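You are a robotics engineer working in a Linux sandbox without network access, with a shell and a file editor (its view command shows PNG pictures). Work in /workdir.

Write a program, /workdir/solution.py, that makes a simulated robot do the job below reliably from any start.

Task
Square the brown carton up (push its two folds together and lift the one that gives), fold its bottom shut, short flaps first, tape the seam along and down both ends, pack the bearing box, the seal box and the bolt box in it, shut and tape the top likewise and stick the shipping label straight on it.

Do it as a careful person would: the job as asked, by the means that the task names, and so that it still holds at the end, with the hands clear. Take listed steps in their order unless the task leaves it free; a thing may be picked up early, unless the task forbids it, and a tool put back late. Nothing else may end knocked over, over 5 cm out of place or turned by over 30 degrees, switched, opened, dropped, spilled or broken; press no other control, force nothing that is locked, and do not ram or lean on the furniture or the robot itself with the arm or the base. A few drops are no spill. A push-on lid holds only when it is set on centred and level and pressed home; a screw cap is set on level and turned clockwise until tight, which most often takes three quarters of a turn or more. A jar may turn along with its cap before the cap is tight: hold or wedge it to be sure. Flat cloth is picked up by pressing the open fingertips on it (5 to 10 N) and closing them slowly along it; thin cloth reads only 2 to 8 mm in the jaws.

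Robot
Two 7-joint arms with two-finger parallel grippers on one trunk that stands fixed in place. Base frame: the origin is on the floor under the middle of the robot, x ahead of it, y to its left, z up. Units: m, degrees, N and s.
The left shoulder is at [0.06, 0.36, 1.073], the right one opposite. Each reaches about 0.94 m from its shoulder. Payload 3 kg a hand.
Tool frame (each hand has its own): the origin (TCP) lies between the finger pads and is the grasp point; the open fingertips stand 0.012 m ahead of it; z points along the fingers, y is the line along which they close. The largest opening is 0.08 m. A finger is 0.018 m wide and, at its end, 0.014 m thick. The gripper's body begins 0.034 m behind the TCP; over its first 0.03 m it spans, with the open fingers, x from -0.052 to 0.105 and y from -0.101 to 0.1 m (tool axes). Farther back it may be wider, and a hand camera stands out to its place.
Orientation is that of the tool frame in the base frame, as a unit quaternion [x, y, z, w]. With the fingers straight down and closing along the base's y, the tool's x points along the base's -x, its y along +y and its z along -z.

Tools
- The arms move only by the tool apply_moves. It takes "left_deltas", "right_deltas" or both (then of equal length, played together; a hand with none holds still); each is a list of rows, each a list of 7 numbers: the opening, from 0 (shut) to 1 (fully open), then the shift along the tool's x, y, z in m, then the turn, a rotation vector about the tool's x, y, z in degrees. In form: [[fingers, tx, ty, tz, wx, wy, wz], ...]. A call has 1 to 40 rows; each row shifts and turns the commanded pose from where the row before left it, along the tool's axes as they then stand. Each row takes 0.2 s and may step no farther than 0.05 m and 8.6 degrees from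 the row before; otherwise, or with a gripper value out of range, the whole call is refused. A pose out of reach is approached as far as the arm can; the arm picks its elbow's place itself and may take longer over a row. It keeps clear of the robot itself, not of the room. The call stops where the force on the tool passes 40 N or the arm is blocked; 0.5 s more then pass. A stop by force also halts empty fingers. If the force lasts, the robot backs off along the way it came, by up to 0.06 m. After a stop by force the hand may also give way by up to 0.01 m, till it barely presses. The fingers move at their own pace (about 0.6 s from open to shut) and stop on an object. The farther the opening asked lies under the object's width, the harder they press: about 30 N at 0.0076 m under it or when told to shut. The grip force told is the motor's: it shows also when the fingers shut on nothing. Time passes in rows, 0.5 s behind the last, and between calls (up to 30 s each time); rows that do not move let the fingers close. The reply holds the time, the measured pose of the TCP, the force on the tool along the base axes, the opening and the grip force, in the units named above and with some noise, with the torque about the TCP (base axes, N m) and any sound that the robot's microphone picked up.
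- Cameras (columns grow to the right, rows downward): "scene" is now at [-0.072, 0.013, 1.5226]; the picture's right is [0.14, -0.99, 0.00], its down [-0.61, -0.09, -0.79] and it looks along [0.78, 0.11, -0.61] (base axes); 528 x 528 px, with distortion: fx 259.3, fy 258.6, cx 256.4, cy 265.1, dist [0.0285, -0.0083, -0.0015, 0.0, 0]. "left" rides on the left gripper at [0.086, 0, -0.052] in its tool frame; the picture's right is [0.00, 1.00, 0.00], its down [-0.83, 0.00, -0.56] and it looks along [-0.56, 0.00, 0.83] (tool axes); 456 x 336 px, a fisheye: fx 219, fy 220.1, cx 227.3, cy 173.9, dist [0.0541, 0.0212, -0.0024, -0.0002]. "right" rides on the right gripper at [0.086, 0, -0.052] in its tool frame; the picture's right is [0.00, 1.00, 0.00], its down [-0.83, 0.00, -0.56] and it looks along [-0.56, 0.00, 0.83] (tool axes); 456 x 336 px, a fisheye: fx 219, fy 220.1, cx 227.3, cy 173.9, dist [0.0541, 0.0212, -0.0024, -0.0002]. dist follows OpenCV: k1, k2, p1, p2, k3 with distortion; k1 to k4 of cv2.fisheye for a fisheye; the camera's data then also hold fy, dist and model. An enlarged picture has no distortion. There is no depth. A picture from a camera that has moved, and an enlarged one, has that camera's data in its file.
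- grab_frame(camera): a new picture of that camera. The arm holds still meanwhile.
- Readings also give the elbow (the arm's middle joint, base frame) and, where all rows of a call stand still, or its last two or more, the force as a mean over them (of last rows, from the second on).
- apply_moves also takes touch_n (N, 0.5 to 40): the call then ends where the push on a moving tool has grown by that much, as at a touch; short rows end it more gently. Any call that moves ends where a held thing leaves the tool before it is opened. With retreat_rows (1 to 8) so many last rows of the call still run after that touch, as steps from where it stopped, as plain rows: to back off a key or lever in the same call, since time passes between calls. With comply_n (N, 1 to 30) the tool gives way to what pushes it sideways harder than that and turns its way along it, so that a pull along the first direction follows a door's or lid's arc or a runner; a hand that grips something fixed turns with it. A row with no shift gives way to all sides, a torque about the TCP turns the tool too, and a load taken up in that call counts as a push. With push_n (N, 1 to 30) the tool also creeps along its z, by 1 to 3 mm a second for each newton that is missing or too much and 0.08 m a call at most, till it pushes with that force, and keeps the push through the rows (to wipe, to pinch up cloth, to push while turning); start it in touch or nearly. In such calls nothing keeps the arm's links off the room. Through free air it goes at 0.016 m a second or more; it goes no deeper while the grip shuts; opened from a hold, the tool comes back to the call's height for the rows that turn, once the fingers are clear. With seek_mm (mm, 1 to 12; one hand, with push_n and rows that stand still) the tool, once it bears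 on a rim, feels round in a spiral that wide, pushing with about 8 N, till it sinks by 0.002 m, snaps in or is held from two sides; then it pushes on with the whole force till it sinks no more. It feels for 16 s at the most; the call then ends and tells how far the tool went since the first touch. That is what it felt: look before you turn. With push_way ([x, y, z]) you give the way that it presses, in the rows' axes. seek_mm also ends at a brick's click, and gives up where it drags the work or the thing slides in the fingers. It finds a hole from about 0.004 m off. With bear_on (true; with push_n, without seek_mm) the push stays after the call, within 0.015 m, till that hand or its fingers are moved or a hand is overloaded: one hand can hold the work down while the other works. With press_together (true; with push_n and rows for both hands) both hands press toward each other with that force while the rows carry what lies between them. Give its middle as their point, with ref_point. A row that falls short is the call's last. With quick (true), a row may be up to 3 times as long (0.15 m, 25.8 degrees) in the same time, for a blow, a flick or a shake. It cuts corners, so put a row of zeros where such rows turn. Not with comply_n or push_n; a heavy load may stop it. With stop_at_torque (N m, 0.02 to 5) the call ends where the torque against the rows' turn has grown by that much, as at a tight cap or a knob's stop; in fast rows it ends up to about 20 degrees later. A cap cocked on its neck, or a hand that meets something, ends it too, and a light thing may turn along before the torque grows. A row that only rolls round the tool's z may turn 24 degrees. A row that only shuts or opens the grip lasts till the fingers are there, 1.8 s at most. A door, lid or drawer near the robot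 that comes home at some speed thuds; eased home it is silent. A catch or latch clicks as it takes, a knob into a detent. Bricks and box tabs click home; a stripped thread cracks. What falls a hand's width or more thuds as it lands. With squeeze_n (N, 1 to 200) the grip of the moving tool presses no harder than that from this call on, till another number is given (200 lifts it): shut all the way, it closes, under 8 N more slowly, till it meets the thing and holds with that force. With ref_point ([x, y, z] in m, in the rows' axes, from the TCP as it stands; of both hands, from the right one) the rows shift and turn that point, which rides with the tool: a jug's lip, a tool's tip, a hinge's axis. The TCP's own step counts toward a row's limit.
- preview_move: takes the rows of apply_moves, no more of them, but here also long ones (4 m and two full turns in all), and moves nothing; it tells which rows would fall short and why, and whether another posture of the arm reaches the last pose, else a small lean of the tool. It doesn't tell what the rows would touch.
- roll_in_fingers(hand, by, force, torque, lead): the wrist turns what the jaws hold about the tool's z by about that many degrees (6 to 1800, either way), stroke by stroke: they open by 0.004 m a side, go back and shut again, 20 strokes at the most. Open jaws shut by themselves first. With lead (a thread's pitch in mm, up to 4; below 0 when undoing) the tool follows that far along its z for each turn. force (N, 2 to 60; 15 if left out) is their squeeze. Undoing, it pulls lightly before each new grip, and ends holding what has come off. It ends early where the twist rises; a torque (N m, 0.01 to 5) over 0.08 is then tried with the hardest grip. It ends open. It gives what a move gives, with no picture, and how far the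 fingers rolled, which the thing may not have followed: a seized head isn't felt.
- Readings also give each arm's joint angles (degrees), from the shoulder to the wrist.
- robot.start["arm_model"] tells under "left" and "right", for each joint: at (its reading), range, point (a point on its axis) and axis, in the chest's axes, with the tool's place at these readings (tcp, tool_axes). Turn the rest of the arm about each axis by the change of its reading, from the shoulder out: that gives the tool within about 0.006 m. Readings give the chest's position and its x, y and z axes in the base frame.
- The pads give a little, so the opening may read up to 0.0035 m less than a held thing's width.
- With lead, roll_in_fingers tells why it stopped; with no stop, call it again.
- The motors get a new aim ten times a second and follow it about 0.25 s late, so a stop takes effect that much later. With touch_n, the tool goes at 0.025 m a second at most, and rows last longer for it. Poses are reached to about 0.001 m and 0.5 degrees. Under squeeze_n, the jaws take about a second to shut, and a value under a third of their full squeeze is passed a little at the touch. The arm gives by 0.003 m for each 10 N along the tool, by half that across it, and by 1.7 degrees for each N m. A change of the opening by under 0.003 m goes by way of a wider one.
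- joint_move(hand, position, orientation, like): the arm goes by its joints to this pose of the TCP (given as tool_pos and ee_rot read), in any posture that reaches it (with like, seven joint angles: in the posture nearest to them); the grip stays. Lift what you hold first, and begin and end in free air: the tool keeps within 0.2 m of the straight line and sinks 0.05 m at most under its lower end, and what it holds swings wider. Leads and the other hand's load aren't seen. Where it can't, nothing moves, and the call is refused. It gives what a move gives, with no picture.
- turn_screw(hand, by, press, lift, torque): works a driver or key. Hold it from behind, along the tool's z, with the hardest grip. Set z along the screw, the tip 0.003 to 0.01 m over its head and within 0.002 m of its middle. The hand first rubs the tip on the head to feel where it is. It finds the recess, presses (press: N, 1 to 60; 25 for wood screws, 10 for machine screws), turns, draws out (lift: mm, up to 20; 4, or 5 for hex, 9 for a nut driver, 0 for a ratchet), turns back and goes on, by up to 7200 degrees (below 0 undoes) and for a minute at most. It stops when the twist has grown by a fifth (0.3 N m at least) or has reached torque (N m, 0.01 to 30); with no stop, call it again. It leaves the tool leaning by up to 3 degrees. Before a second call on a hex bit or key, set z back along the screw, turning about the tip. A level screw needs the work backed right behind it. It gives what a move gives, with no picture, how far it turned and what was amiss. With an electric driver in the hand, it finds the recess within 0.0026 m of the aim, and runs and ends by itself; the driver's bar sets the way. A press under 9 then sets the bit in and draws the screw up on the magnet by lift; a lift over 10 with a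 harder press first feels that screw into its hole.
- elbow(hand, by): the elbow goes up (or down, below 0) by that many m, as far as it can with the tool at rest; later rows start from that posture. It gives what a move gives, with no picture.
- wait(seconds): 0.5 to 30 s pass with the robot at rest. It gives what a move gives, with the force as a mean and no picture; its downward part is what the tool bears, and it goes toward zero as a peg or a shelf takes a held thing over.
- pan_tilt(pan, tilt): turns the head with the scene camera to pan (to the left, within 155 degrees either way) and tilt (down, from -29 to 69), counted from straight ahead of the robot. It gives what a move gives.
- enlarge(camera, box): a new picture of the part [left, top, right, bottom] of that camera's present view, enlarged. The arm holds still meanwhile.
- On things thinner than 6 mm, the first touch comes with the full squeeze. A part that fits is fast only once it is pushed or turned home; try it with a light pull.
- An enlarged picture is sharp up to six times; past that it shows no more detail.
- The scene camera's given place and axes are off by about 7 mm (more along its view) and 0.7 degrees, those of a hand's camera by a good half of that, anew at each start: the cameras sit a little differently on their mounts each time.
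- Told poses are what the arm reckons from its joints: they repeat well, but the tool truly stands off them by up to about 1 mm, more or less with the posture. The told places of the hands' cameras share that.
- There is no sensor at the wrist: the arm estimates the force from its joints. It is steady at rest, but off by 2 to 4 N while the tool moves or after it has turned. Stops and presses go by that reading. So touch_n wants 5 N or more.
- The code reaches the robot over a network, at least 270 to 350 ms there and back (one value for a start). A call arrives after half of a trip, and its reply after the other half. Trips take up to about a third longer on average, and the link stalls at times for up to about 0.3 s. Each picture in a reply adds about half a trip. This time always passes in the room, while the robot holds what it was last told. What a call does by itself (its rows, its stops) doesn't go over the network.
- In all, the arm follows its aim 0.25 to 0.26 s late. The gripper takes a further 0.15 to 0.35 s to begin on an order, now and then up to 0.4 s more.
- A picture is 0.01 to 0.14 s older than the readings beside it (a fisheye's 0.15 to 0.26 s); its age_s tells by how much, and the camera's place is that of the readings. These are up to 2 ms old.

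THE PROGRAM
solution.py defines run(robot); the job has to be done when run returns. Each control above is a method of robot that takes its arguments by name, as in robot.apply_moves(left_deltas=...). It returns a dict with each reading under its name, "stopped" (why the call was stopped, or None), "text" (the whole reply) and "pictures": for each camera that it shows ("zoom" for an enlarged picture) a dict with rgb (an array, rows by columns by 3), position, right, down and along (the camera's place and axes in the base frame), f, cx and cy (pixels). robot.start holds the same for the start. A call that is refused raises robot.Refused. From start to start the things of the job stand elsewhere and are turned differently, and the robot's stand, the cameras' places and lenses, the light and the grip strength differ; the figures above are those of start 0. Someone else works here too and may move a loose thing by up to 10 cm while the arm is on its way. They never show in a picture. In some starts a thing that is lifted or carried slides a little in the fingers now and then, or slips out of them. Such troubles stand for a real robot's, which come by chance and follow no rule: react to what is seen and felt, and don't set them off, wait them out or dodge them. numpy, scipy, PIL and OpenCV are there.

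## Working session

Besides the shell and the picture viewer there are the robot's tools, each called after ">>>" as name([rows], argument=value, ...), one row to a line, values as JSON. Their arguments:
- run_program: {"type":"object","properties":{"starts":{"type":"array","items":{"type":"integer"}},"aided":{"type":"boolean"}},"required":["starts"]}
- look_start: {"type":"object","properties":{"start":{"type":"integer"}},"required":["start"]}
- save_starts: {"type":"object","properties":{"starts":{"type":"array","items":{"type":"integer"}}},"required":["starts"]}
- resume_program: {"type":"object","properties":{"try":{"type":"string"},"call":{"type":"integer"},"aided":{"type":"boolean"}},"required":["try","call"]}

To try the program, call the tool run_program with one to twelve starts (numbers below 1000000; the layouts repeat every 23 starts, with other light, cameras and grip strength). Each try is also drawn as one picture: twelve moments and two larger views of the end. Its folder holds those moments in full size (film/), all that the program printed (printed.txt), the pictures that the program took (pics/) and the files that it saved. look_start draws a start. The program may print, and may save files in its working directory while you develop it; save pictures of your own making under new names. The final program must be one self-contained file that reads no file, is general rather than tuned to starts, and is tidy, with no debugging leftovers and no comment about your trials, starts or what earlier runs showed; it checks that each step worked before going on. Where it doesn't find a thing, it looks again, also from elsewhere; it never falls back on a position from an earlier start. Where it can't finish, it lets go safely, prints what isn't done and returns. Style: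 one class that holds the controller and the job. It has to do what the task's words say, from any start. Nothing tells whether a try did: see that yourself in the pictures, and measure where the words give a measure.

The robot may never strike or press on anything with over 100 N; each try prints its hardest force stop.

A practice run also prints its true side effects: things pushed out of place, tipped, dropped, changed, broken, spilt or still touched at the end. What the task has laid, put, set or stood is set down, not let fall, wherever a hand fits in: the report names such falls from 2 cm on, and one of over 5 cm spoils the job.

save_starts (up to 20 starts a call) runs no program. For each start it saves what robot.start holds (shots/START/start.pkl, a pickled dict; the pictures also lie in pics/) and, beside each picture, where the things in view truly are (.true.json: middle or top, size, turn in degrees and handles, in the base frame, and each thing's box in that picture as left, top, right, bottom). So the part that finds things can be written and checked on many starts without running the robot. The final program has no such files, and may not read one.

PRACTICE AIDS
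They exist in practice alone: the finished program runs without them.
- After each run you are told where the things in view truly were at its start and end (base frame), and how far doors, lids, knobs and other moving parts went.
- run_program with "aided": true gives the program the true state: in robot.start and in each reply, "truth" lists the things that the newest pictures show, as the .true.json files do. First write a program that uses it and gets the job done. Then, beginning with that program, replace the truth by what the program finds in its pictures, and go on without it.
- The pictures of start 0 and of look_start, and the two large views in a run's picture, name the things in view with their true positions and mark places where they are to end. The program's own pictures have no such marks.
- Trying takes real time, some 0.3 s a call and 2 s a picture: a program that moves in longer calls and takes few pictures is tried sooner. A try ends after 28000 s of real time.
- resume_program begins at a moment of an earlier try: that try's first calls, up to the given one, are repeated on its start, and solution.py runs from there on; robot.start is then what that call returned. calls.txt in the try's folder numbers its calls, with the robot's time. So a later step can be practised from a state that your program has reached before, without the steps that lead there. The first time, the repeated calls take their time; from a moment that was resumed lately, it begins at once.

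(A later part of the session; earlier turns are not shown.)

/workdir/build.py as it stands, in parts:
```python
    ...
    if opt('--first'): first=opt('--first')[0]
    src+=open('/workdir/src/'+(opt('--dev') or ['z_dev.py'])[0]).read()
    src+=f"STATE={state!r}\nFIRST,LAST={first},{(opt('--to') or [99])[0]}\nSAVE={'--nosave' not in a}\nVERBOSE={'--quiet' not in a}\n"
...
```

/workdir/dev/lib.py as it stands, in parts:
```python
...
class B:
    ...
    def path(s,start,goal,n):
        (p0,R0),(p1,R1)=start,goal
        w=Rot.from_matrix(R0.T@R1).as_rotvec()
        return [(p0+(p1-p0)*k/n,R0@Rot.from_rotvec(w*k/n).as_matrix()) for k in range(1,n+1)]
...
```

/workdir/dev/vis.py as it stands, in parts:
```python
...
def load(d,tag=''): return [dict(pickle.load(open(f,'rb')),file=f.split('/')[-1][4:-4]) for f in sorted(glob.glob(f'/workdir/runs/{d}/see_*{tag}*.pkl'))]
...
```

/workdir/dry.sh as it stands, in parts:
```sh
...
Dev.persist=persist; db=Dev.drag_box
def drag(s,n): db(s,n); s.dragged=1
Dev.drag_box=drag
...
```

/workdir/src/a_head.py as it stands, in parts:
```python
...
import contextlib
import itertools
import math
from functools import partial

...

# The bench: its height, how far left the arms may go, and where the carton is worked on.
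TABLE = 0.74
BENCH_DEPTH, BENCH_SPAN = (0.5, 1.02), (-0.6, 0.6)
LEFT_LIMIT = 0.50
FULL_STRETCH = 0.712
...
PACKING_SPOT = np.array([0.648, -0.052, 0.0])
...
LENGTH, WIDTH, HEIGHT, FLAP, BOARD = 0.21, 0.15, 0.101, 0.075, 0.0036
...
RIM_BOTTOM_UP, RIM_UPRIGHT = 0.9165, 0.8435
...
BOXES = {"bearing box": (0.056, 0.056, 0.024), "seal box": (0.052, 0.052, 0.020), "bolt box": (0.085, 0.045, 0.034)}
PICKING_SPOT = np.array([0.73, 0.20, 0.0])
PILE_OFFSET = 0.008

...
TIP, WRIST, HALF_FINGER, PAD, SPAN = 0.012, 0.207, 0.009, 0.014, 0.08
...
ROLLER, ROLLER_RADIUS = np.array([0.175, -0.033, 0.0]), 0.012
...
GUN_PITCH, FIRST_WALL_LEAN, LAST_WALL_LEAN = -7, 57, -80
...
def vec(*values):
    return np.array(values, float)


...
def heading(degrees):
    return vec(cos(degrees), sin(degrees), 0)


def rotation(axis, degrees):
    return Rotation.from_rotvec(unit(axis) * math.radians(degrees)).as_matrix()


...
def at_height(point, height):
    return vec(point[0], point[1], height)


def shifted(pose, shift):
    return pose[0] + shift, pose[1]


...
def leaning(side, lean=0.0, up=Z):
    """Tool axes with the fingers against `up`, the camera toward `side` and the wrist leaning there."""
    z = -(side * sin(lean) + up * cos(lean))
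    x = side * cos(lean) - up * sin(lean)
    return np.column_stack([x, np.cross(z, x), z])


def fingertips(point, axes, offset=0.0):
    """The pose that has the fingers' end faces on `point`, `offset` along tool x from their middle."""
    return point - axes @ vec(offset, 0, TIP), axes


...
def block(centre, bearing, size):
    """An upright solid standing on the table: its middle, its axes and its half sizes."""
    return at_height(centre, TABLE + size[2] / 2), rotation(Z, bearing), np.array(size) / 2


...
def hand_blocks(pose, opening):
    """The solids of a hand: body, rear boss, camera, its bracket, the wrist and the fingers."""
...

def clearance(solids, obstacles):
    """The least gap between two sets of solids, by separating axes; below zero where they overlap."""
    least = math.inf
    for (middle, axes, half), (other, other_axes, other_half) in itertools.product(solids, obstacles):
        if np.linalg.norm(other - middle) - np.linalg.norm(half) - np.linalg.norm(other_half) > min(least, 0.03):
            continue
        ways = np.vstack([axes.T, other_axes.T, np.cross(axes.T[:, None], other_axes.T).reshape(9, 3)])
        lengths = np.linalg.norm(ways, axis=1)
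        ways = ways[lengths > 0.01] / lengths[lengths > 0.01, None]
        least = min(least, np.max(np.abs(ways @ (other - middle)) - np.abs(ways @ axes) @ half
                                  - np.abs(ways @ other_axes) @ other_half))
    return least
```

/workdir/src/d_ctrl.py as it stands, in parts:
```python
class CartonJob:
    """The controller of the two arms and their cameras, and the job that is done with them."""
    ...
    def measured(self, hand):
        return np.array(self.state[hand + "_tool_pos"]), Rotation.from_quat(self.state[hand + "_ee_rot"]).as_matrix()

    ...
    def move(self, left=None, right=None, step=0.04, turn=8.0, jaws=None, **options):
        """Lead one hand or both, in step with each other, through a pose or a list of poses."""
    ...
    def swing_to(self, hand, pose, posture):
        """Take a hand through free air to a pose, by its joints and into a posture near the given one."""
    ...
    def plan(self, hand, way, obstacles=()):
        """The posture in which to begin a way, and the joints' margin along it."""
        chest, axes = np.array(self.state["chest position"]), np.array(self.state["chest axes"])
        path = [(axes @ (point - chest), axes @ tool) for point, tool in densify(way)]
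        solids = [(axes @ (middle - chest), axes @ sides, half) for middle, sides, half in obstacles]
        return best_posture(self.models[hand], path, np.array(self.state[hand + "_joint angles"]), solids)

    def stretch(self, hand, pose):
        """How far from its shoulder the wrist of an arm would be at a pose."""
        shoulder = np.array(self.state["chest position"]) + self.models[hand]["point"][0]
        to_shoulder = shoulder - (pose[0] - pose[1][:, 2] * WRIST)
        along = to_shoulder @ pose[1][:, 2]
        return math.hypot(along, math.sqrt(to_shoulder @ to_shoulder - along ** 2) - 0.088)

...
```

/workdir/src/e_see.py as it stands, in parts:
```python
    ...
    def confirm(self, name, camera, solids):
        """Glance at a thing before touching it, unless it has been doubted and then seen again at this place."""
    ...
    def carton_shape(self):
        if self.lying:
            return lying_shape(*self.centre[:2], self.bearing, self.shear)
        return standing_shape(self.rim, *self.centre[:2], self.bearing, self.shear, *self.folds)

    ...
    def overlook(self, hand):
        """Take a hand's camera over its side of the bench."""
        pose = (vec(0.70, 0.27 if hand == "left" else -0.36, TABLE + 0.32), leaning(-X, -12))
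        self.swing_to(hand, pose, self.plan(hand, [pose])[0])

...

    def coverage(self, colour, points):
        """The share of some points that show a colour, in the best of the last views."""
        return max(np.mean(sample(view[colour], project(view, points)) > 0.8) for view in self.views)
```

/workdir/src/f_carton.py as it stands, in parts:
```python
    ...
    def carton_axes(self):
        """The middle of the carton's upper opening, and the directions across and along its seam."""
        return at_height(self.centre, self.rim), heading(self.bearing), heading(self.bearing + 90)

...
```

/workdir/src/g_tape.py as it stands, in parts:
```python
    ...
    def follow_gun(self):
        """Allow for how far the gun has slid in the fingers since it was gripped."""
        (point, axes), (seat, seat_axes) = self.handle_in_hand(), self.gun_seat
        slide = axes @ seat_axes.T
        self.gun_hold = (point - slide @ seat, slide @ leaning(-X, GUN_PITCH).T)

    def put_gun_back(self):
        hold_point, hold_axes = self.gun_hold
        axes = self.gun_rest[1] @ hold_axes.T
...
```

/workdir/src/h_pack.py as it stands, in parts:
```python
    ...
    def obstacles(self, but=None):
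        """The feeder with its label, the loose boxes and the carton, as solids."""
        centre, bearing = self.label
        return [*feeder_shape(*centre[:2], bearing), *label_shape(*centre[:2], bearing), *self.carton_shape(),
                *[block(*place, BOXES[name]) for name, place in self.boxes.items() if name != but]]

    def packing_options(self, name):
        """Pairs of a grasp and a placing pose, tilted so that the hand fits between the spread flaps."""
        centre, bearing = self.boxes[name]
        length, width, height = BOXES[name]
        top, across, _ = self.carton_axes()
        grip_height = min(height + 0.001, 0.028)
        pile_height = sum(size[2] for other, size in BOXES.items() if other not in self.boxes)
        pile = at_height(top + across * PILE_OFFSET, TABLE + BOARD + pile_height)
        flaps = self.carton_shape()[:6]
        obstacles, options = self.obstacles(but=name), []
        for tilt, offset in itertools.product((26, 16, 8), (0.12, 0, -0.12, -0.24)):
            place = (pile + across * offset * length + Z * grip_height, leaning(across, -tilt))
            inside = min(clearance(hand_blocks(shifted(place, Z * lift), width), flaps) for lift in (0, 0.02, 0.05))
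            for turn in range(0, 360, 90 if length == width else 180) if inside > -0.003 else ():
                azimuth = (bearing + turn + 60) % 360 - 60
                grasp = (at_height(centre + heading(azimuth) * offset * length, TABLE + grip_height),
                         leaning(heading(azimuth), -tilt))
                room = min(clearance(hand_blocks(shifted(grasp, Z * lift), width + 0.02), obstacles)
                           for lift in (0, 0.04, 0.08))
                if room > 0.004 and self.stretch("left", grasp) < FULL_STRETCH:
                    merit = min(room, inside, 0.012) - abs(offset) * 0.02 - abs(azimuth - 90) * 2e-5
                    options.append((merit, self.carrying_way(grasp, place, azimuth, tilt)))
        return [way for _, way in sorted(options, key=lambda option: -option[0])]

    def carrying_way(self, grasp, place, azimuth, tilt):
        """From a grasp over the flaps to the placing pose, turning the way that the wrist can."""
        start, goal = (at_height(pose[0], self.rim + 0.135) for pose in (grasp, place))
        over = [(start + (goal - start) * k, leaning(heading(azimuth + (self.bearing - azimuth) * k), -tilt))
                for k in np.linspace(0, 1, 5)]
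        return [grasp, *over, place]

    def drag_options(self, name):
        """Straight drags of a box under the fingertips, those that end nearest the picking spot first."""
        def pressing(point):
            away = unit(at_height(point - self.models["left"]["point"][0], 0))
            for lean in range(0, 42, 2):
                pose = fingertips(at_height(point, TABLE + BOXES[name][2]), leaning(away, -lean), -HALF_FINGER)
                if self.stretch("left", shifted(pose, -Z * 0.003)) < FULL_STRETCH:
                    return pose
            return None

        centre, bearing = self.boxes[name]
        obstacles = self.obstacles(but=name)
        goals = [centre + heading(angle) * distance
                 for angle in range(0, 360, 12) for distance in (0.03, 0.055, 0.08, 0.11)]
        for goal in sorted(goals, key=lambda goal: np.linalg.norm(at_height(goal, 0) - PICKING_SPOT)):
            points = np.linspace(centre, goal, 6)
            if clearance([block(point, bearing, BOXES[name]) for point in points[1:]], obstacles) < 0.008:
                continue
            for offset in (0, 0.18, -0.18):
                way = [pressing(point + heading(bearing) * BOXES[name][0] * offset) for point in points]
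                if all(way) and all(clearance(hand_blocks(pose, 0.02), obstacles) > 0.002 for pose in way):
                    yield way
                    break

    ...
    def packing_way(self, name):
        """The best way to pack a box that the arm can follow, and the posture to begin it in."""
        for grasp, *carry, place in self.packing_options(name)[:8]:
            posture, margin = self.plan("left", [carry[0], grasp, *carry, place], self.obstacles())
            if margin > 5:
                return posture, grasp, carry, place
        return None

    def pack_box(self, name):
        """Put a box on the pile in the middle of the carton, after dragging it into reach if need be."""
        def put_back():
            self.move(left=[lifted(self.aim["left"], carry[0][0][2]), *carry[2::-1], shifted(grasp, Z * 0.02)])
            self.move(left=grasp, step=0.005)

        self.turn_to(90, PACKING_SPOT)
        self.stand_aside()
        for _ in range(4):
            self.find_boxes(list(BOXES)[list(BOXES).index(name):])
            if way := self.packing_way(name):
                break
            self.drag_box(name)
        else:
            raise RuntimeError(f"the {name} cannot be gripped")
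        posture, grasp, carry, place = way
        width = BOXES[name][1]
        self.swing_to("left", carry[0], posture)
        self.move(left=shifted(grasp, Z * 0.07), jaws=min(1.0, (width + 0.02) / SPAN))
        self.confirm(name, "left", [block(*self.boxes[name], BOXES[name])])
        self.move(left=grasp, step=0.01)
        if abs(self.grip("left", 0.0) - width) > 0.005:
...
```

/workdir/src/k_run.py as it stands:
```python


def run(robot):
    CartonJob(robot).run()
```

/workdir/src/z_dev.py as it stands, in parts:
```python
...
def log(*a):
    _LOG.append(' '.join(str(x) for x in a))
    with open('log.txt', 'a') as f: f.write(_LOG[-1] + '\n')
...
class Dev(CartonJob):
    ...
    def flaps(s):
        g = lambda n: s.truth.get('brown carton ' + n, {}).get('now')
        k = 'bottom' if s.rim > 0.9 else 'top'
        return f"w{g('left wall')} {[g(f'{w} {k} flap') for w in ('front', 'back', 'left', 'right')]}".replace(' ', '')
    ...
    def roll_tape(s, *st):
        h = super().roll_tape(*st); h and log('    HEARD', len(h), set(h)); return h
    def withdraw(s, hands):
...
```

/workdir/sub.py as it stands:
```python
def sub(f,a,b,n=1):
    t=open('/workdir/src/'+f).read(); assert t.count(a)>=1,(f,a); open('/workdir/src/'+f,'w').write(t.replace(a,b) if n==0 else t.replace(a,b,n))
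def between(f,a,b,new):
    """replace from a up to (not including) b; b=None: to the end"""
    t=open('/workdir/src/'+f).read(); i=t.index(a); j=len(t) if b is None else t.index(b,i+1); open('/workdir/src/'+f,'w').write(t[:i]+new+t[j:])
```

```bash
cd /workdir; cat > /tmp/e.py <<'EOF'
from sub import *
A,D,E,F,G,H,I='a_head.py d_ctrl.py e_see.py f_carton.py g_tape.py h_pack.py i_label.py'.split()
sub(G,'''        self.gun_hold = (point - slide @ seat, slide @ leaning(-X, GUN_PITCH).T)
''','''        hold = (point - slide @ seat, slide @ leaning(-X, GUN_PITCH).T)
        if np.linalg.norm(hold[0] - self.gun_hold[0] + (hold[1] - self.gun_hold[1]) @ ROLLER) > 0.014:
            self.gun_hold = hold
''')
sub('z_dev.py',"h and log('    HEARD', len(h), set(h)); return h","h and log('    HEARD', len(h), set(h), *s.gun_true()); return h")
sub('z_dev.py',"    def coverage","""    def gun_true(s):
        g = s.T('blue tape gun'); p, R = s.measured('right'); return [np.round(R.T @ (q - p) * 1e3).astype(int) for q in (g['handles'][0], g['centre'])] if g else []
    def coverage""")
EOF
PYTHONPATH=. python3 /tmp/e.py; ./build.py --nosave --quiet; cat > dev/pk.py <<'EOF'
import sys,runpy,time,pickle; sys.path.insert(0,'/workdir/dev'); import dry, numpy as np
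exec(''.join(open(f).read() for f in sorted(__import__('glob').glob('/workdir/src/[a-j]_*.py'))))
import json
def layout(n):
    T={t['name']:t for f in __import__('glob').glob(f'/workdir/shots/{n}/pics/*.true.json') for j in [json.load(open(f))] for t in (j['things'] if isinstance(j,dict) else j)}
    return {k:(at_height(T[k]['centre'],0),T[k]['yaw']) for k in BOXES},(vec(*T['shipping label']['centre']),T['shipping label']['yaw']+90)
def job(n):
    j=CartonJob(dry.Dry()); j.lying=False; j.rim=RIM_UPRIGHT; j.centre=PACKING_SPOT.copy(); j.bearing=90; j.shear=88; j.folds=vec(-38,-38,-36,-36)
    j.boxes,j.label=layout(n) if isinstance(n,int) else n; j.overlook('left'); return j
EOF
cat > /tmp/p1.py <<'EOF'
exec(open('/workdir/dev/pk.py').read())
n=int(sys.argv[1]); j=job(n); b=j.boxes['bolt box']; print(n,b,j.label); ys=np.arange(.42,.05,-.03)
for x in np.arange(.9,.55,-.03):
    row=''
    for dy in (0,-25,25):
        for y in ys:
            j.boxes={'bolt box':(vec(x,y,0),b[1]+dy)}
            if clearance([block(*j.boxes['bolt box'],BOXES['bolt box'])],j.obstacles('bolt box'))<.003: row+='#'; continue
            o=j.packing_options('bolt box'); row+='.' if not o else 'O' if j.packing_way('bolt box') else 'x'
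        row+='  '
    print(f'{x:.2f}',row)
EOF
time (python3 /tmp/p1.py 3 > /tmp/a.txt & python3 /tmp/p1.py 4 > /tmp/b.txt; wait); paste /tmp/a.txt /tmp/b.txt
```

```text
3 (array([0.901, 0.151, 0.   ]), -84.0) (array([0.76 , 0.255, 0.815]), -8.0)	4 (array([0.897, 0.248, 0.   ]), -80.0) (array([0.749, 0.268, 0.815]), -10.0)
0.90 .............  .............  .............  	0.90 .............  .............  .............  
0.87 ...######....  OO.#####.....  xxx.#####..x.  	0.87 ....##.......  O..##........  xx..####..xx.  
0.84 OOO#######...  OO.#######...  xx.#######...  	0.84 OO#######.xx.  OO#######....  xx#######....  
0.81 OOO#######xO.  OOO#######...  Oxx#######...  	0.81 OO########OO.  OO########O..  Ox########...  
0.78 OO########.x.  OO########..#  OO########...  	0.78 OO#######.Ox.  OO#######O.x#  Ox#######....  
0.75 OO########..#  OO########..#  OO########..#  	0.75 OO#######...#  OO#######...#  OO#######...#  
0.72 OO########..#  OOO######...#  OO########..#  	0.72 OO#######...#  OO#######...#  Ox#######...#  
0.69 OOOO..#.O...#  OOO....##...#  OOx#####....#  	0.69 OOO######...#  OOO..####...#  OO######....#  
0.66 OOOO....O...#  OOO....OO...#  OOOxxx......#  	0.66 OOOO....O...#  OOO....OOO..#  OOxxx.......#  
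0.63 OOOOO...O...#  OOO....OOO..#  OOOOOx......#  	0.63 OOOO....O...#  OOO...OOOO..#  OOOOOx......#  
0.60 OOOOOOOOOO..#  OOOOOOOOOO..#  OOOOOOOOOO..#  	0.60 OOOOO..OOO..#  OOO..OOOOO..#  OOOOOxOOOO..#  
0.57 OOOOOOOOOO..#  OOOOOOOOOO..#  OOOOOOOOOO..#  	0.57 OOOOOOOOOO..#  OOOOOOOOOO..#  OOOOOOOOOO..#  
real	3m13.325s
user	6m12.674s
sys	0m0.219s
```

```bash
cd /workdir; grep -h -E "drag_box|bolt box \[" runs/061_start9/log.txt | tail -9 | cut -c1-150; grep -h -E "drag_box|boxes" runs/058_start[12]/log.txt | grep -A5 -B1 "jm left" | grep -E "drag|boxes" | sed "s/'bear.*'bolt'/bolt/" | cut -c1-130 | head -20
```

```text
  drag_box:1382        jm left [  -5   63   34   55  -41   40 -164]
  drag_box:1383        t858 | l [910 160 849] e[ 0.1 -0.2 -0.1] F[0 3 2] o20 
    CONF 65 bolt box [-1. -3.] a0.83
  drag_box:1385        t860 | l [910 161 801] e[ 0.3  0.3 -0.1] F[-2  4  3] o20 
  drag_box:1386        t866 | l [810 180 786] e[ 0.8 -1.   2.3] F[5 1 8] o20 
  drag_box:1387        t868 | l [809 182 795] e[-0.2  0.1 -0.8] F[2 4 1] o20 
  drag_box:1388        t870 | l [809 181 946] e[-0.1 -0.5 -0.5] F[0 4 2] o20 
    SEE 67 bolt box [812 195  74] a0.94 err [-0.  1.  0.] cpu 0.1
    CONF 68 bolt box [ 2. -2.] a0.75
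    boxes {bolt: ([0.894, 0.222, 0.757], -91.0, 0)} feeder [0.809, 0.378, 0.777]
  drag_box:803         jm left [   8   57    2   55   -3   48 -179]
  drag_box:804         t600 | l [898 221 801] e[-0.1  0.1  0.4] F[-4 -2  0] o20 w87.5[-38.2,-38.3,-36.4,-36.4]
  drag_box:805         t607 | l [796 198 786] e[0.9 0.5 2.2] F[-1  1  5] o20 w87.5[-38.2,-38.3,-36.4,-36.4]
  drag_box:806         t608 | l [795 198 796] e[ 0.1  0.4 -0.4] F[-3 -1  2] o20 w87.5[-38.2,-38.3,-36.4,-36.4]
  drag_box:807         t610 | l [795 197 947] e[-0.1  0.2  0.6] F[-3 -2  1] o20 w87.5[-38.2,-38.3,-36.4,-36.4]
    boxes {bolt: ([0.797, 0.202, 0.757], -96.0, 0)} feeder [0.809, 0.378, 0.777]
    boxes {bolt: ([0.922, 0.173, 0.757], -86.0, 0)} feeder [0.811, 0.38, 0.777]
  drag_box:803         jm left [  -1   60   22   59  -31   29 -166]
  drag_box:804         t588 | l [922 173 801] e[ 0.   0.4 -0.1] F[-1  0  0] o20 w87.5[-38.2,-38.5,-36.4,-36.6]
  drag_box:805         t595 | l [824 194 787] e[ 0.7 -0.2  2.7] F[ 3 -1  4] o20 w87.5[-38.2,-38.5,-36.4,-36.6]
  drag_box:806         t596 | l [823 195 796] e[ 0.1  0.8 -0.5] F[-1  1  0] o20 w87.5[-38.2,-38.5,-36.4,-36.6]
  drag_box:807         t598 | l [823 194 946] e[-0.1 -0.4 -0.4] F[-1 -1  0] o20 w87.5[-38.2,-38.5,-36.4,-36.6]
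    boxes {bolt: ([0.822, 0.193, 0.757], -84.0, 0)} feeder [0.811, 0.38, 0.777]
```

```bash
cd /workdir; cat > /tmp/e.py <<'EOF'
from sub import *
A,D,E,F,G,H,I='a_head.py d_ctrl.py e_see.py f_carton.py g_tape.py h_pack.py i_label.py'.split()
sub(A,'import itertools','import heapq\nimport itertools')
sub(A,'from functools import partial','from functools import lru_cache, partial')
sub(A,'PICKING_SPOT = np.array([0.73, 0.20, 0.0])\n','')
between(H,'    def packing_options','    def carrying_way','''    def placings(self, name):
        """Poses that put a box on the pile, tilted so that the hand fits between the spread flaps."""
        length, width, height = BOXES[name]
        top, across, _ = self.carton_axes()
        pile_height = sum(size[2] for other, size in BOXES.items() if other not in self.boxes)
        pile = at_height(top + across * PILE_OFFSET, TABLE + BOARD + pile_height)
        for tilt, offset in itertools.product((26, 16, 8), (0.12, 0, -0.12, -0.24)):
            grip = vec(offset * length, 0, min(height + 0.001, 0.028))
            place = (pile + rotation(Z, self.bearing) @ grip, leaning(across, -tilt))
            room = clearance(swept(place, width, (0, 0.02, 0.05)), self.carton_shape()[:6])
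            if room > -0.003:
                yield room, grip, tilt, place

    def packing_way(self, name, centre, placings, spare=0.0):
        """For a box at `centre`, the best posture, grasp, way and placing pose that the arm can follow, if any."""
        length, width, _ = BOXES[name]
        obstacles, options = self.obstacles(but=name), []
        turns = range(0, 360, 90 if length == width else 180)
        for (inside, grip, tilt, place), turn in itertools.product(placings, turns):
            azimuth = (self.boxes[name][1] + turn + 60) % 360 - 60
            grasp = (at_height(centre, TABLE) + rotation(Z, azimuth) @ grip, leaning(heading(azimuth), -tilt))
            if self.stretch("left", grasp) < FULL_STRETCH - spare:
                room = clearance(swept(grasp, width + 0.02, (0, 0.04, 0.08)), obstacles)
                if room > 0.004 + spare:
                    merit = min(room, inside, 0.012) - abs(grip[0]) * 0.3 - abs(azimuth - 90) * 2e-5
                    options.append((merit, self.carrying_way(grasp, place, azimuth, tilt)))
        for _, (grasp, *carry, place) in sorted(options, key=lambda option: -option[0])[:3 if spare else 8]:
            posture, margin = self.plan("left", [carry[0], grasp, *carry, place], obstacles)
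            if margin > 5 + 1000 * spare:
                return posture, grasp, carry, place
        return None

''')
between(H,'    def drag_options','    def pack_box','''    def drag_route(self, name, placings):
        """The fingertips' poses for the first leg of the shortest drag that takes a box to where it can be gripped.

        The search goes over a grid of places and a few azimuths of the hand; each change of azimuth begins a leg.
        """
        def place(cell):
            return centre + vec(*cell, 0) * 0.015

        @lru_cache(None)
        def pressing(cell, azimuth):
            point = at_height(place(cell), TABLE + BOXES[name][2])
            poses = (fingertips(point, leaning(heading(azimuth), -lean), -HALF_FINGER) for lean in range(0, 42, 2))
            pose = next((pose for pose in poses if self.stretch("left", pose) < FULL_STRETCH - 0.001), None)
            free = cell == (0, 0) or clearance([block(point, bearing, BOXES[name])], obstacles) > 0.006
            inside = point[0] > NEAREST_PLACE and 0 < point[1] < LEFT_LIMIT - 0.05
            return pose if pose and free and inside and clearance(hand_blocks(pose, 0.02), obstacles) > 0.001 else None

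        (centre, bearing), obstacles = self.boxes[name], self.obstacles(but=name)
        azimuths, reached, tried = (-40, -15, 15, 50, 90), set(), {(0, 0)}
        queue = [(0.0, [((0, 0), azimuth)]) for azimuth in azimuths]
        while queue:
            cost, route = heapq.heappop(queue)
            cell, azimuth = route[-1]
            if (cell, azimuth) in reached or not pressing(cell, azimuth):
                continue
            if cell not in tried and self.packing_way(name, place(cell), placings, spare=0.004):
                return [pressing(*stop) for stop in itertools.takewhile(lambda stop: stop[1] == route[0][1], route)]
            reached.add((cell, azimuth))
            tried.add(cell)
            for x, y in itertools.product((-1, 0, 1), repeat=2):
                heapq.heappush(queue, (cost + math.hypot(x, y), [*route, ((cell[0] + x, cell[1] + y), azimuth)]))
            for other in azimuths:
                heapq.heappush(queue, (cost + 8, [*route, (cell, other)]))
        raise RuntimeError(f"there is no way to reach the {name}")

    def drag_box(self, name, way):
        hover = shifted(way[0], Z * 0.16)
        self.swing_to("left", hover, self.plan("left", [hover, *way, shifted(way[-1], Z * 0.16)], self.obstacles())[0])
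        self.move(left=shifted(way[0], Z * 0.06), jaws=0.25)
        self.confirm(name, "left", [block(*self.boxes[name], BOXES[name])])
        self.move(left=shifted(way[0], Z * 0.012))
        self.move(left=[shifted(pose, -Z * 0.002) for pose in way], step=0.005)
        self.move(left=shifted(way[-1], Z * 0.01), step=0.004)
        self.move(left=shifted(way[-1], Z * 0.16))

''')
sub(H,'''        for _ in range(4):
''','''        for _ in range(5):
''')
sub(H,'''            if way := self.packing_way(name):
                break
            self.drag_box(name)
''','''            placings = list(self.placings(name))
            if way := self.packing_way(name, self.boxes[name][0], placings):
                break
            self.drag_box(name, self.drag_route(name, placings))
''')
sub(A,'LEFT_LIMIT = 0.50','LEFT_LIMIT, NEAREST_PLACE = 0.50, 0.59')
sub(A,'how far left the arms may go, and','how far left the arms and how near a box may go, and')
sub(A,'''def clearance(''','''def swept(pose, opening, lifts):
    """The solids of a hand at several heights above a pose."""
    return [solid for lift in lifts for solid in hand_blocks(shifted(pose, Z * lift), opening)]


def clearance(''')
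EOF
PYTHONPATH=. python3 /tmp/e.py; sed -i 's/def drag(s,n): db(s,n)/def drag(s,n,w): db(s,n,w)/' dry.sh; cat > /tmp/p2.py <<'EOF'
exec(open('/workdir/dev/pk.py').read())
rng=np.random.default_rng(1)
def trial(j,tag):
    out=[tag]
    for name in BOXES:
        P=list(j.placings(name))
        for k in range(5):
            t=time.time(); c,b=j.boxes[name]; w=j.packing_way(name,c,P)
            if w: break
            try: way=j.drag_route(name,P)
            except RuntimeError: out.append(f'{name[:4]} NOWAY {c[:2].round(3)} {time.time()-t:.0f}s'); break
            e=way[-1][0]+way[-1][1]@vec(-HALF_FINGER,0,TIP); m=j.plan('left',[shifted(way[0],Z*.16),*way,shifted(way[-1],Z*.16)],j.obstacles())[1]; x=way[0][1][:,0]
            out.append(f'{name[:4]} ({c[0]:.2f},{c[1]:.2f})>({e[0]:.2f},{e[1]:.2f}) az{math.degrees(math.atan2(x[1],x[0])):.0f} m{m:.0f} {time.time()-t:.0f}s'); j.boxes[name]=(at_height(e+rng.normal(0,.002,3),0),b+rng.normal(0,3))
        else: out.append('LOOP')
        del j.boxes[name]
    print(*out,sep=' | ',flush=True)
if __name__=='__main__':
    for n in map(int,sys.argv[1].split(',')): trial(job(n),str(n))
EOF
(python3 /tmp/p2.py 0,1,2,3,8 > /tmp/a.txt 2>&1 & python3 /tmp/p2.py 4,5,6,7 > /tmp/b.txt 2>&1; wait); cat /tmp/a.txt /tmp/b.txt
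```

```text
0 | bolt (0.92,0.16)>(0.82,0.18) az-15 m16 3s
1 | bolt (0.89,0.22)>(0.83,0.22) az-40 m9 1s
2 | bolt (0.92,0.17)>(0.83,0.20) az-15 m18 8s
3 | bolt NOWAY [0.901 0.151] 0s
8 | bolt (0.91,0.17)>(0.82,0.17) az-40 m7 3s
4 | bolt (0.90,0.25)>(0.85,0.37) az-15 m20 1s
5 | bolt (0.91,0.17)>(0.83,0.20) az15 m11 1s
6 | bolt (0.92,0.19)>(0.83,0.19) az-40 m4 1s
7 | bolt (0.92,0.16)>(0.80,0.16) az-15 m16 2s
```

```bash
cd /workdir && wc -l src/*.py && cat src/h_pack.py
```

```text
  240 src/a_head.py
   64 src/b_arm.py
  314 src/c_vision.py
  171 src/d_ctrl.py
  204 src/e_see.py
  219 src/f_carton.py
  107 src/g_tape.py
  126 src/h_pack.py
   67 src/i_label.py
   32 src/j_job.py
    4 src/k_run.py
  128 src/z_dev.py
 1676 total

    # ------------------------------------------------------------------------ packing

    def obstacles(self, but=None):
        """The feeder with its label, the loose boxes and the carton, as solids."""
        centre, bearing = self.label
        return [*feeder_shape(*centre[:2], bearing), *label_shape(*centre[:2], bearing), *self.carton_shape(),
                *[block(*place, BOXES[name]) for name, place in self.boxes.items() if name != but]]

    def placings(self, name):
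        """Poses that put a box on the pile, tilted so that the hand fits between the spread flaps."""
        length, width, height = BOXES[name]
        top, across, _ = self.carton_axes()
        pile_height = sum(size[2] for other, size in BOXES.items() if other not in self.boxes)
        pile = at_height(top + across * PILE_OFFSET, TABLE + BOARD + pile_height)
        for tilt, offset in itertools.product((26, 16, 8), (0.12, 0, -0.12, -0.24)):
            grip = vec(offset * length, 0, min(height + 0.001, 0.028))
            place = (pile + rotation(Z, self.bearing) @ grip, leaning(across, -tilt))
            room = clearance(swept(place, width, (0, 0.02, 0.05)), self.carton_shape()[:6])
            if room > -0.003:
                yield room, grip, tilt, place

    def packing_way(self, name, centre, placings, spare=0.0):
        """For a box at `centre`, the best posture, grasp, way and placing pose that the arm can follow, if any."""
        length, width, _ = BOXES[name]
        obstacles, options = self.obstacles(but=name), []
        turns = range(0, 360, 90 if length == width else 180)
        for (inside, grip, tilt, place), turn in itertools.product(placings, turns):
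            azimuth = (self.boxes[name][1] + turn + 60) % 360 - 60
            grasp = (at_height(centre, TABLE) + rotation(Z, azimuth) @ grip, leaning(heading(azimuth), -tilt))
            if self.stretch("left", grasp) < FULL_STRETCH - spare:
                room = clearance(swept(grasp, width + 0.02, (0, 0.04, 0.08)), obstacles)
                if room > 0.004 + spare:
                    merit = min(room, inside, 0.012) - abs(grip[0]) * 0.3 - abs(azimuth - 90) * 2e-5
                    options.append((merit, self.carrying_way(grasp, place, azimuth, tilt)))
        for _, (grasp, *carry, place) in sorted(options, key=lambda option: -option[0])[:3 if spare else 8]:
            posture, margin = self.plan("left", [carry[0], grasp, *carry, place], obstacles)
            if margin > 5 + 1000 * spare:
                return posture, grasp, carry, place
        return None

    def carrying_way(self, grasp, place, azimuth, tilt):
        """From a grasp over the flaps to the placing pose, turning the way that the wrist can."""
        start, goal = (at_height(pose[0], self.rim + 0.135) for pose in (grasp, place))
        over = [(start + (goal - start) * k, leaning(heading(azimuth + (self.bearing - azimuth) * k), -tilt))
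                for k in np.linspace(0, 1, 5)]
        return [grasp, *over, place]

    def drag_route(self, name, placings):
        """The fingertips' poses for the first leg of the shortest drag that takes a box to where it can be gripped.

        The search goes over a grid of places and a few azimuths of the hand; each change of azimuth begins a leg.
        """
        def place(cell):
            return centre + vec(*cell, 0) * 0.015

        @lru_cache(None)
        def pressing(cell, azimuth):
            point = at_height(place(cell), TABLE + BOXES[name][2])
            poses = (fingertips(point, leaning(heading(azimuth), -lean), -HALF_FINGER) for lean in range(0, 42, 2))
            pose = next((pose for pose in poses if self.stretch("left", pose) < FULL_STRETCH - 0.001), None)
            free = cell == (0, 0) or clearance([block(point, bearing, BOXES[name])], obstacles) > 0.006
            inside = point[0] > NEAREST_PLACE and 0 < point[1] < LEFT_LIMIT - 0.05
            return pose if pose and free and inside and clearance(hand_blocks(pose, 0.02), obstacles) > 0.001 else None

        (centre, bearing), obstacles = self.boxes[name], self.obstacles(but=name)
        azimuths, reached, tried = (-40, -15, 15, 50, 90), set(), {(0, 0)}
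        queue = [(0.0, [((0, 0), azimuth)]) for azimuth in azimuths]
        while queue:
            cost, route = heapq.heappop(queue)
            cell, azimuth = route[-1]
            if (cell, azimuth) in reached or not pressing(cell, azimuth):
                continue
            if cell not in tried and self.packing_way(name, place(cell), placings, spare=0.004):
                return [pressing(*stop) for stop in itertools.takewhile(lambda stop: stop[1] == route[0][1], route)]
            reached.add((cell, azimuth))
            tried.add(cell)
            for x, y in itertools.product((-1, 0, 1), repeat=2):
                heapq.heappush(queue, (cost + math.hypot(x, y), [*route, ((cell[0] + x, cell[1] + y), azimuth)]))
            for other in azimuths:
                heapq.heappush(queue, (cost + 8, [*route, (cell, other)]))
        raise RuntimeError(f"there is no way to reach the {name}")

    def drag_box(self, name, way):
        hover = shifted(way[0], Z * 0.16)
        self.swing_to("left", hover, self.plan("left", [hover, *way, shifted(way[-1], Z * 0.16)], self.obstacles())[0])
        self.move(left=shifted(way[0], Z * 0.06), jaws=0.25)
        self.confirm(name, "left", [block(*self.boxes[name], BOXES[name])])
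        self.move(left=shifted(way[0], Z * 0.012))
        self.move(left=[shifted(pose, -Z * 0.002) for pose in way], step=0.005)
        self.move(left=shifted(way[-1], Z * 0.01), step=0.004)
        self.move(left=shifted(way[-1], Z * 0.16))

    def pack_box(self, name):
        """Put a box on the pile in the middle of the carton, after dragging it into reach if need be."""
        def put_back():
            self.move(left=[lifted(self.aim["left"], carry[0][0][2]), *carry[2::-1], shifted(grasp, Z * 0.02)])
            self.move(left=grasp, step=0.005)

        self.turn_to(90, PACKING_SPOT)
        self.stand_aside()
        for _ in range(5):
            self.find_boxes(list(BOXES)[list(BOXES).index(name):])
            placings = list(self.placings(name))
            if way := self.packing_way(name, self.boxes[name][0], placings):
                break
            self.drag_box(name, self.drag_route(name, placings))
        else:
            raise RuntimeError(f"the {name} cannot be gripped")
        posture, grasp, carry, place = way
        width = BOXES[name][1]
        self.swing_to("left", carry[0], posture)
        self.move(left=shifted(grasp, Z * 0.07), jaws=min(1.0, (width + 0.02) / SPAN))
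        self.confirm(name, "left", [block(*self.boxes[name], BOXES[name])])
        self.move(left=grasp, step=0.01)
        if abs(self.grip("left", 0.0) - width) > 0.005:
            raise RuntimeError(f"the {name} is not in the hand")
        self.carried = ("left", put_back)
        self.move(left=shifted(grasp, Z * 0.02), step=0.01)
        self.move(left=carry)
        self.confirm("carton", "scene", self.carton_shape())
        self.move(left=shifted(place, Z * 0.02), step=0.015)
        self.move(left=shifted(place, -Z * 0.002), step=0.003, touch_n=8)
        self.grip("left", (width + 0.012) / SPAN)
        self.carried = None
        self.move(left=carry[-1], step=0.02)
```

```bash
cd /workdir && cat /tmp/p2.py; cat dev/pk.py; cat build.py
```

```text
exec(open('/workdir/dev/pk.py').read())
rng=np.random.default_rng(1)
def trial(j,tag):
    out=[tag]
    for name in BOXES:
        P=list(j.placings(name))
        for k in range(5):
            t=time.time(); c,b=j.boxes[name]; w=j.packing_way(name,c,P)
            if w: break
            try: way=j.drag_route(name,P)
            except RuntimeError: out.append(f'{name[:4]} NOWAY {c[:2].round(3)} {time.time()-t:.0f}s'); break
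            e=way[-1][0]+way[-1][1]@vec(-HALF_FINGER,0,TIP); m=j.plan('left',[shifted(way[0],Z*.16),*way,shifted(way[-1],Z*.16)],j.obstacles())[1]; x=way[0][1][:,0]
            out.append(f'{name[:4]} ({c[0]:.2f},{c[1]:.2f})>({e[0]:.2f},{e[1]:.2f}) az{math.degrees(math.atan2(x[1],x[0])):.0f} m{m:.0f} {time.time()-t:.0f}s'); j.boxes[name]=(at_height(e+rng.normal(0,.002,3),0),b+rng.normal(0,3))
        else: out.append('LOOP')
        del j.boxes[name]
    print(*out,sep=' | ',flush=True)
if __name__=='__main__':
    for n in map(int,sys.argv[1].split(',')): trial(job(n),str(n))
import sys,runpy,time,pickle; sys.path.insert(0,'/workdir/dev'); import dry, numpy as np
exec(''.join(open(f).read() for f in sorted(__import__('glob').glob('/workdir/src/[a-j]_*.py'))))
import json
def layout(n):
    T={t['name']:t for f in __import__('glob').glob(f'/workdir/shots/{n}/pics/*.true.json') for j in [json.load(open(f))] for t in (j['things'] if isinstance(j,dict) else j)}
    return {k:(at_height(T[k]['centre'],0),T[k]['yaw']) for k in BOXES},(vec(*T['shipping label']['centre']),T['shipping label']['yaw']+90)
def job(n):
    j=CartonJob(dry.Dry()); j.lying=False; j.rim=RIM_UPRIGHT; j.centre=PACKING_SPOT.copy(); j.bearing=90; j.shear=88; j.folds=vec(-38,-38,-36,-36)
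    j.boxes,j.label=layout(n) if isinstance(n,int) else n; j.overlook('left'); return j
#!/usr/bin/env python3
"""build.py [--from TRY STEP] [--to STEP] [--exp file] [--dev file] [--final] [--nosave] [--quiet]: puts src/ together as solution.py"""
import sys, glob, base64, re, py_compile
a=sys.argv[1:]; opt=lambda k,n=1:a[a.index(k)+1:a.index(k)+1+n] if k in a else None
src=''.join(open(f).read() for f in sorted(glob.glob('/workdir/src/[a-j]_*.py')))
if '--final' in a: src+=open('/workdir/src/k_run.py').read()
else:
    state,first='',0
    if opt('--from',2):
        t,first=opt('--from',2); d=glob.glob(f'/workdir/runs/{t}*' if '_' in t else f'/workdir/runs/{int(t):03d}_*')[0]; f=glob.glob(f'{d}/state_{first}_*.pkl')[0]
        state=base64.b64encode(open(f,'rb').read()).decode(); tt=float(f.split('_')[-1][:-4])
        calls=[l.split() for l in open(d+'/calls.txt') if re.match(r'\s*\d+ ',l)]
        n=min(calls,key=lambda c:abs(float(c[1])-tt)); print('resume',d.split('/')[-1],'call',n)
    if opt('--first'): first=opt('--first')[0]
    src+=open('/workdir/src/'+(opt('--dev') or ['z_dev.py'])[0]).read()
    src+=f"STATE={state!r}\nFIRST,LAST={first},{(opt('--to') or [99])[0]}\nSAVE={'--nosave' not in a}\nVERBOSE={'--quiet' not in a}\n"
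    if opt('--exp'): src+=open(opt('--exp')[0]).read()
open('/workdir/solution.py','w').write(src); py_compile.compile('/workdir/solution.py',doraise=True)
```

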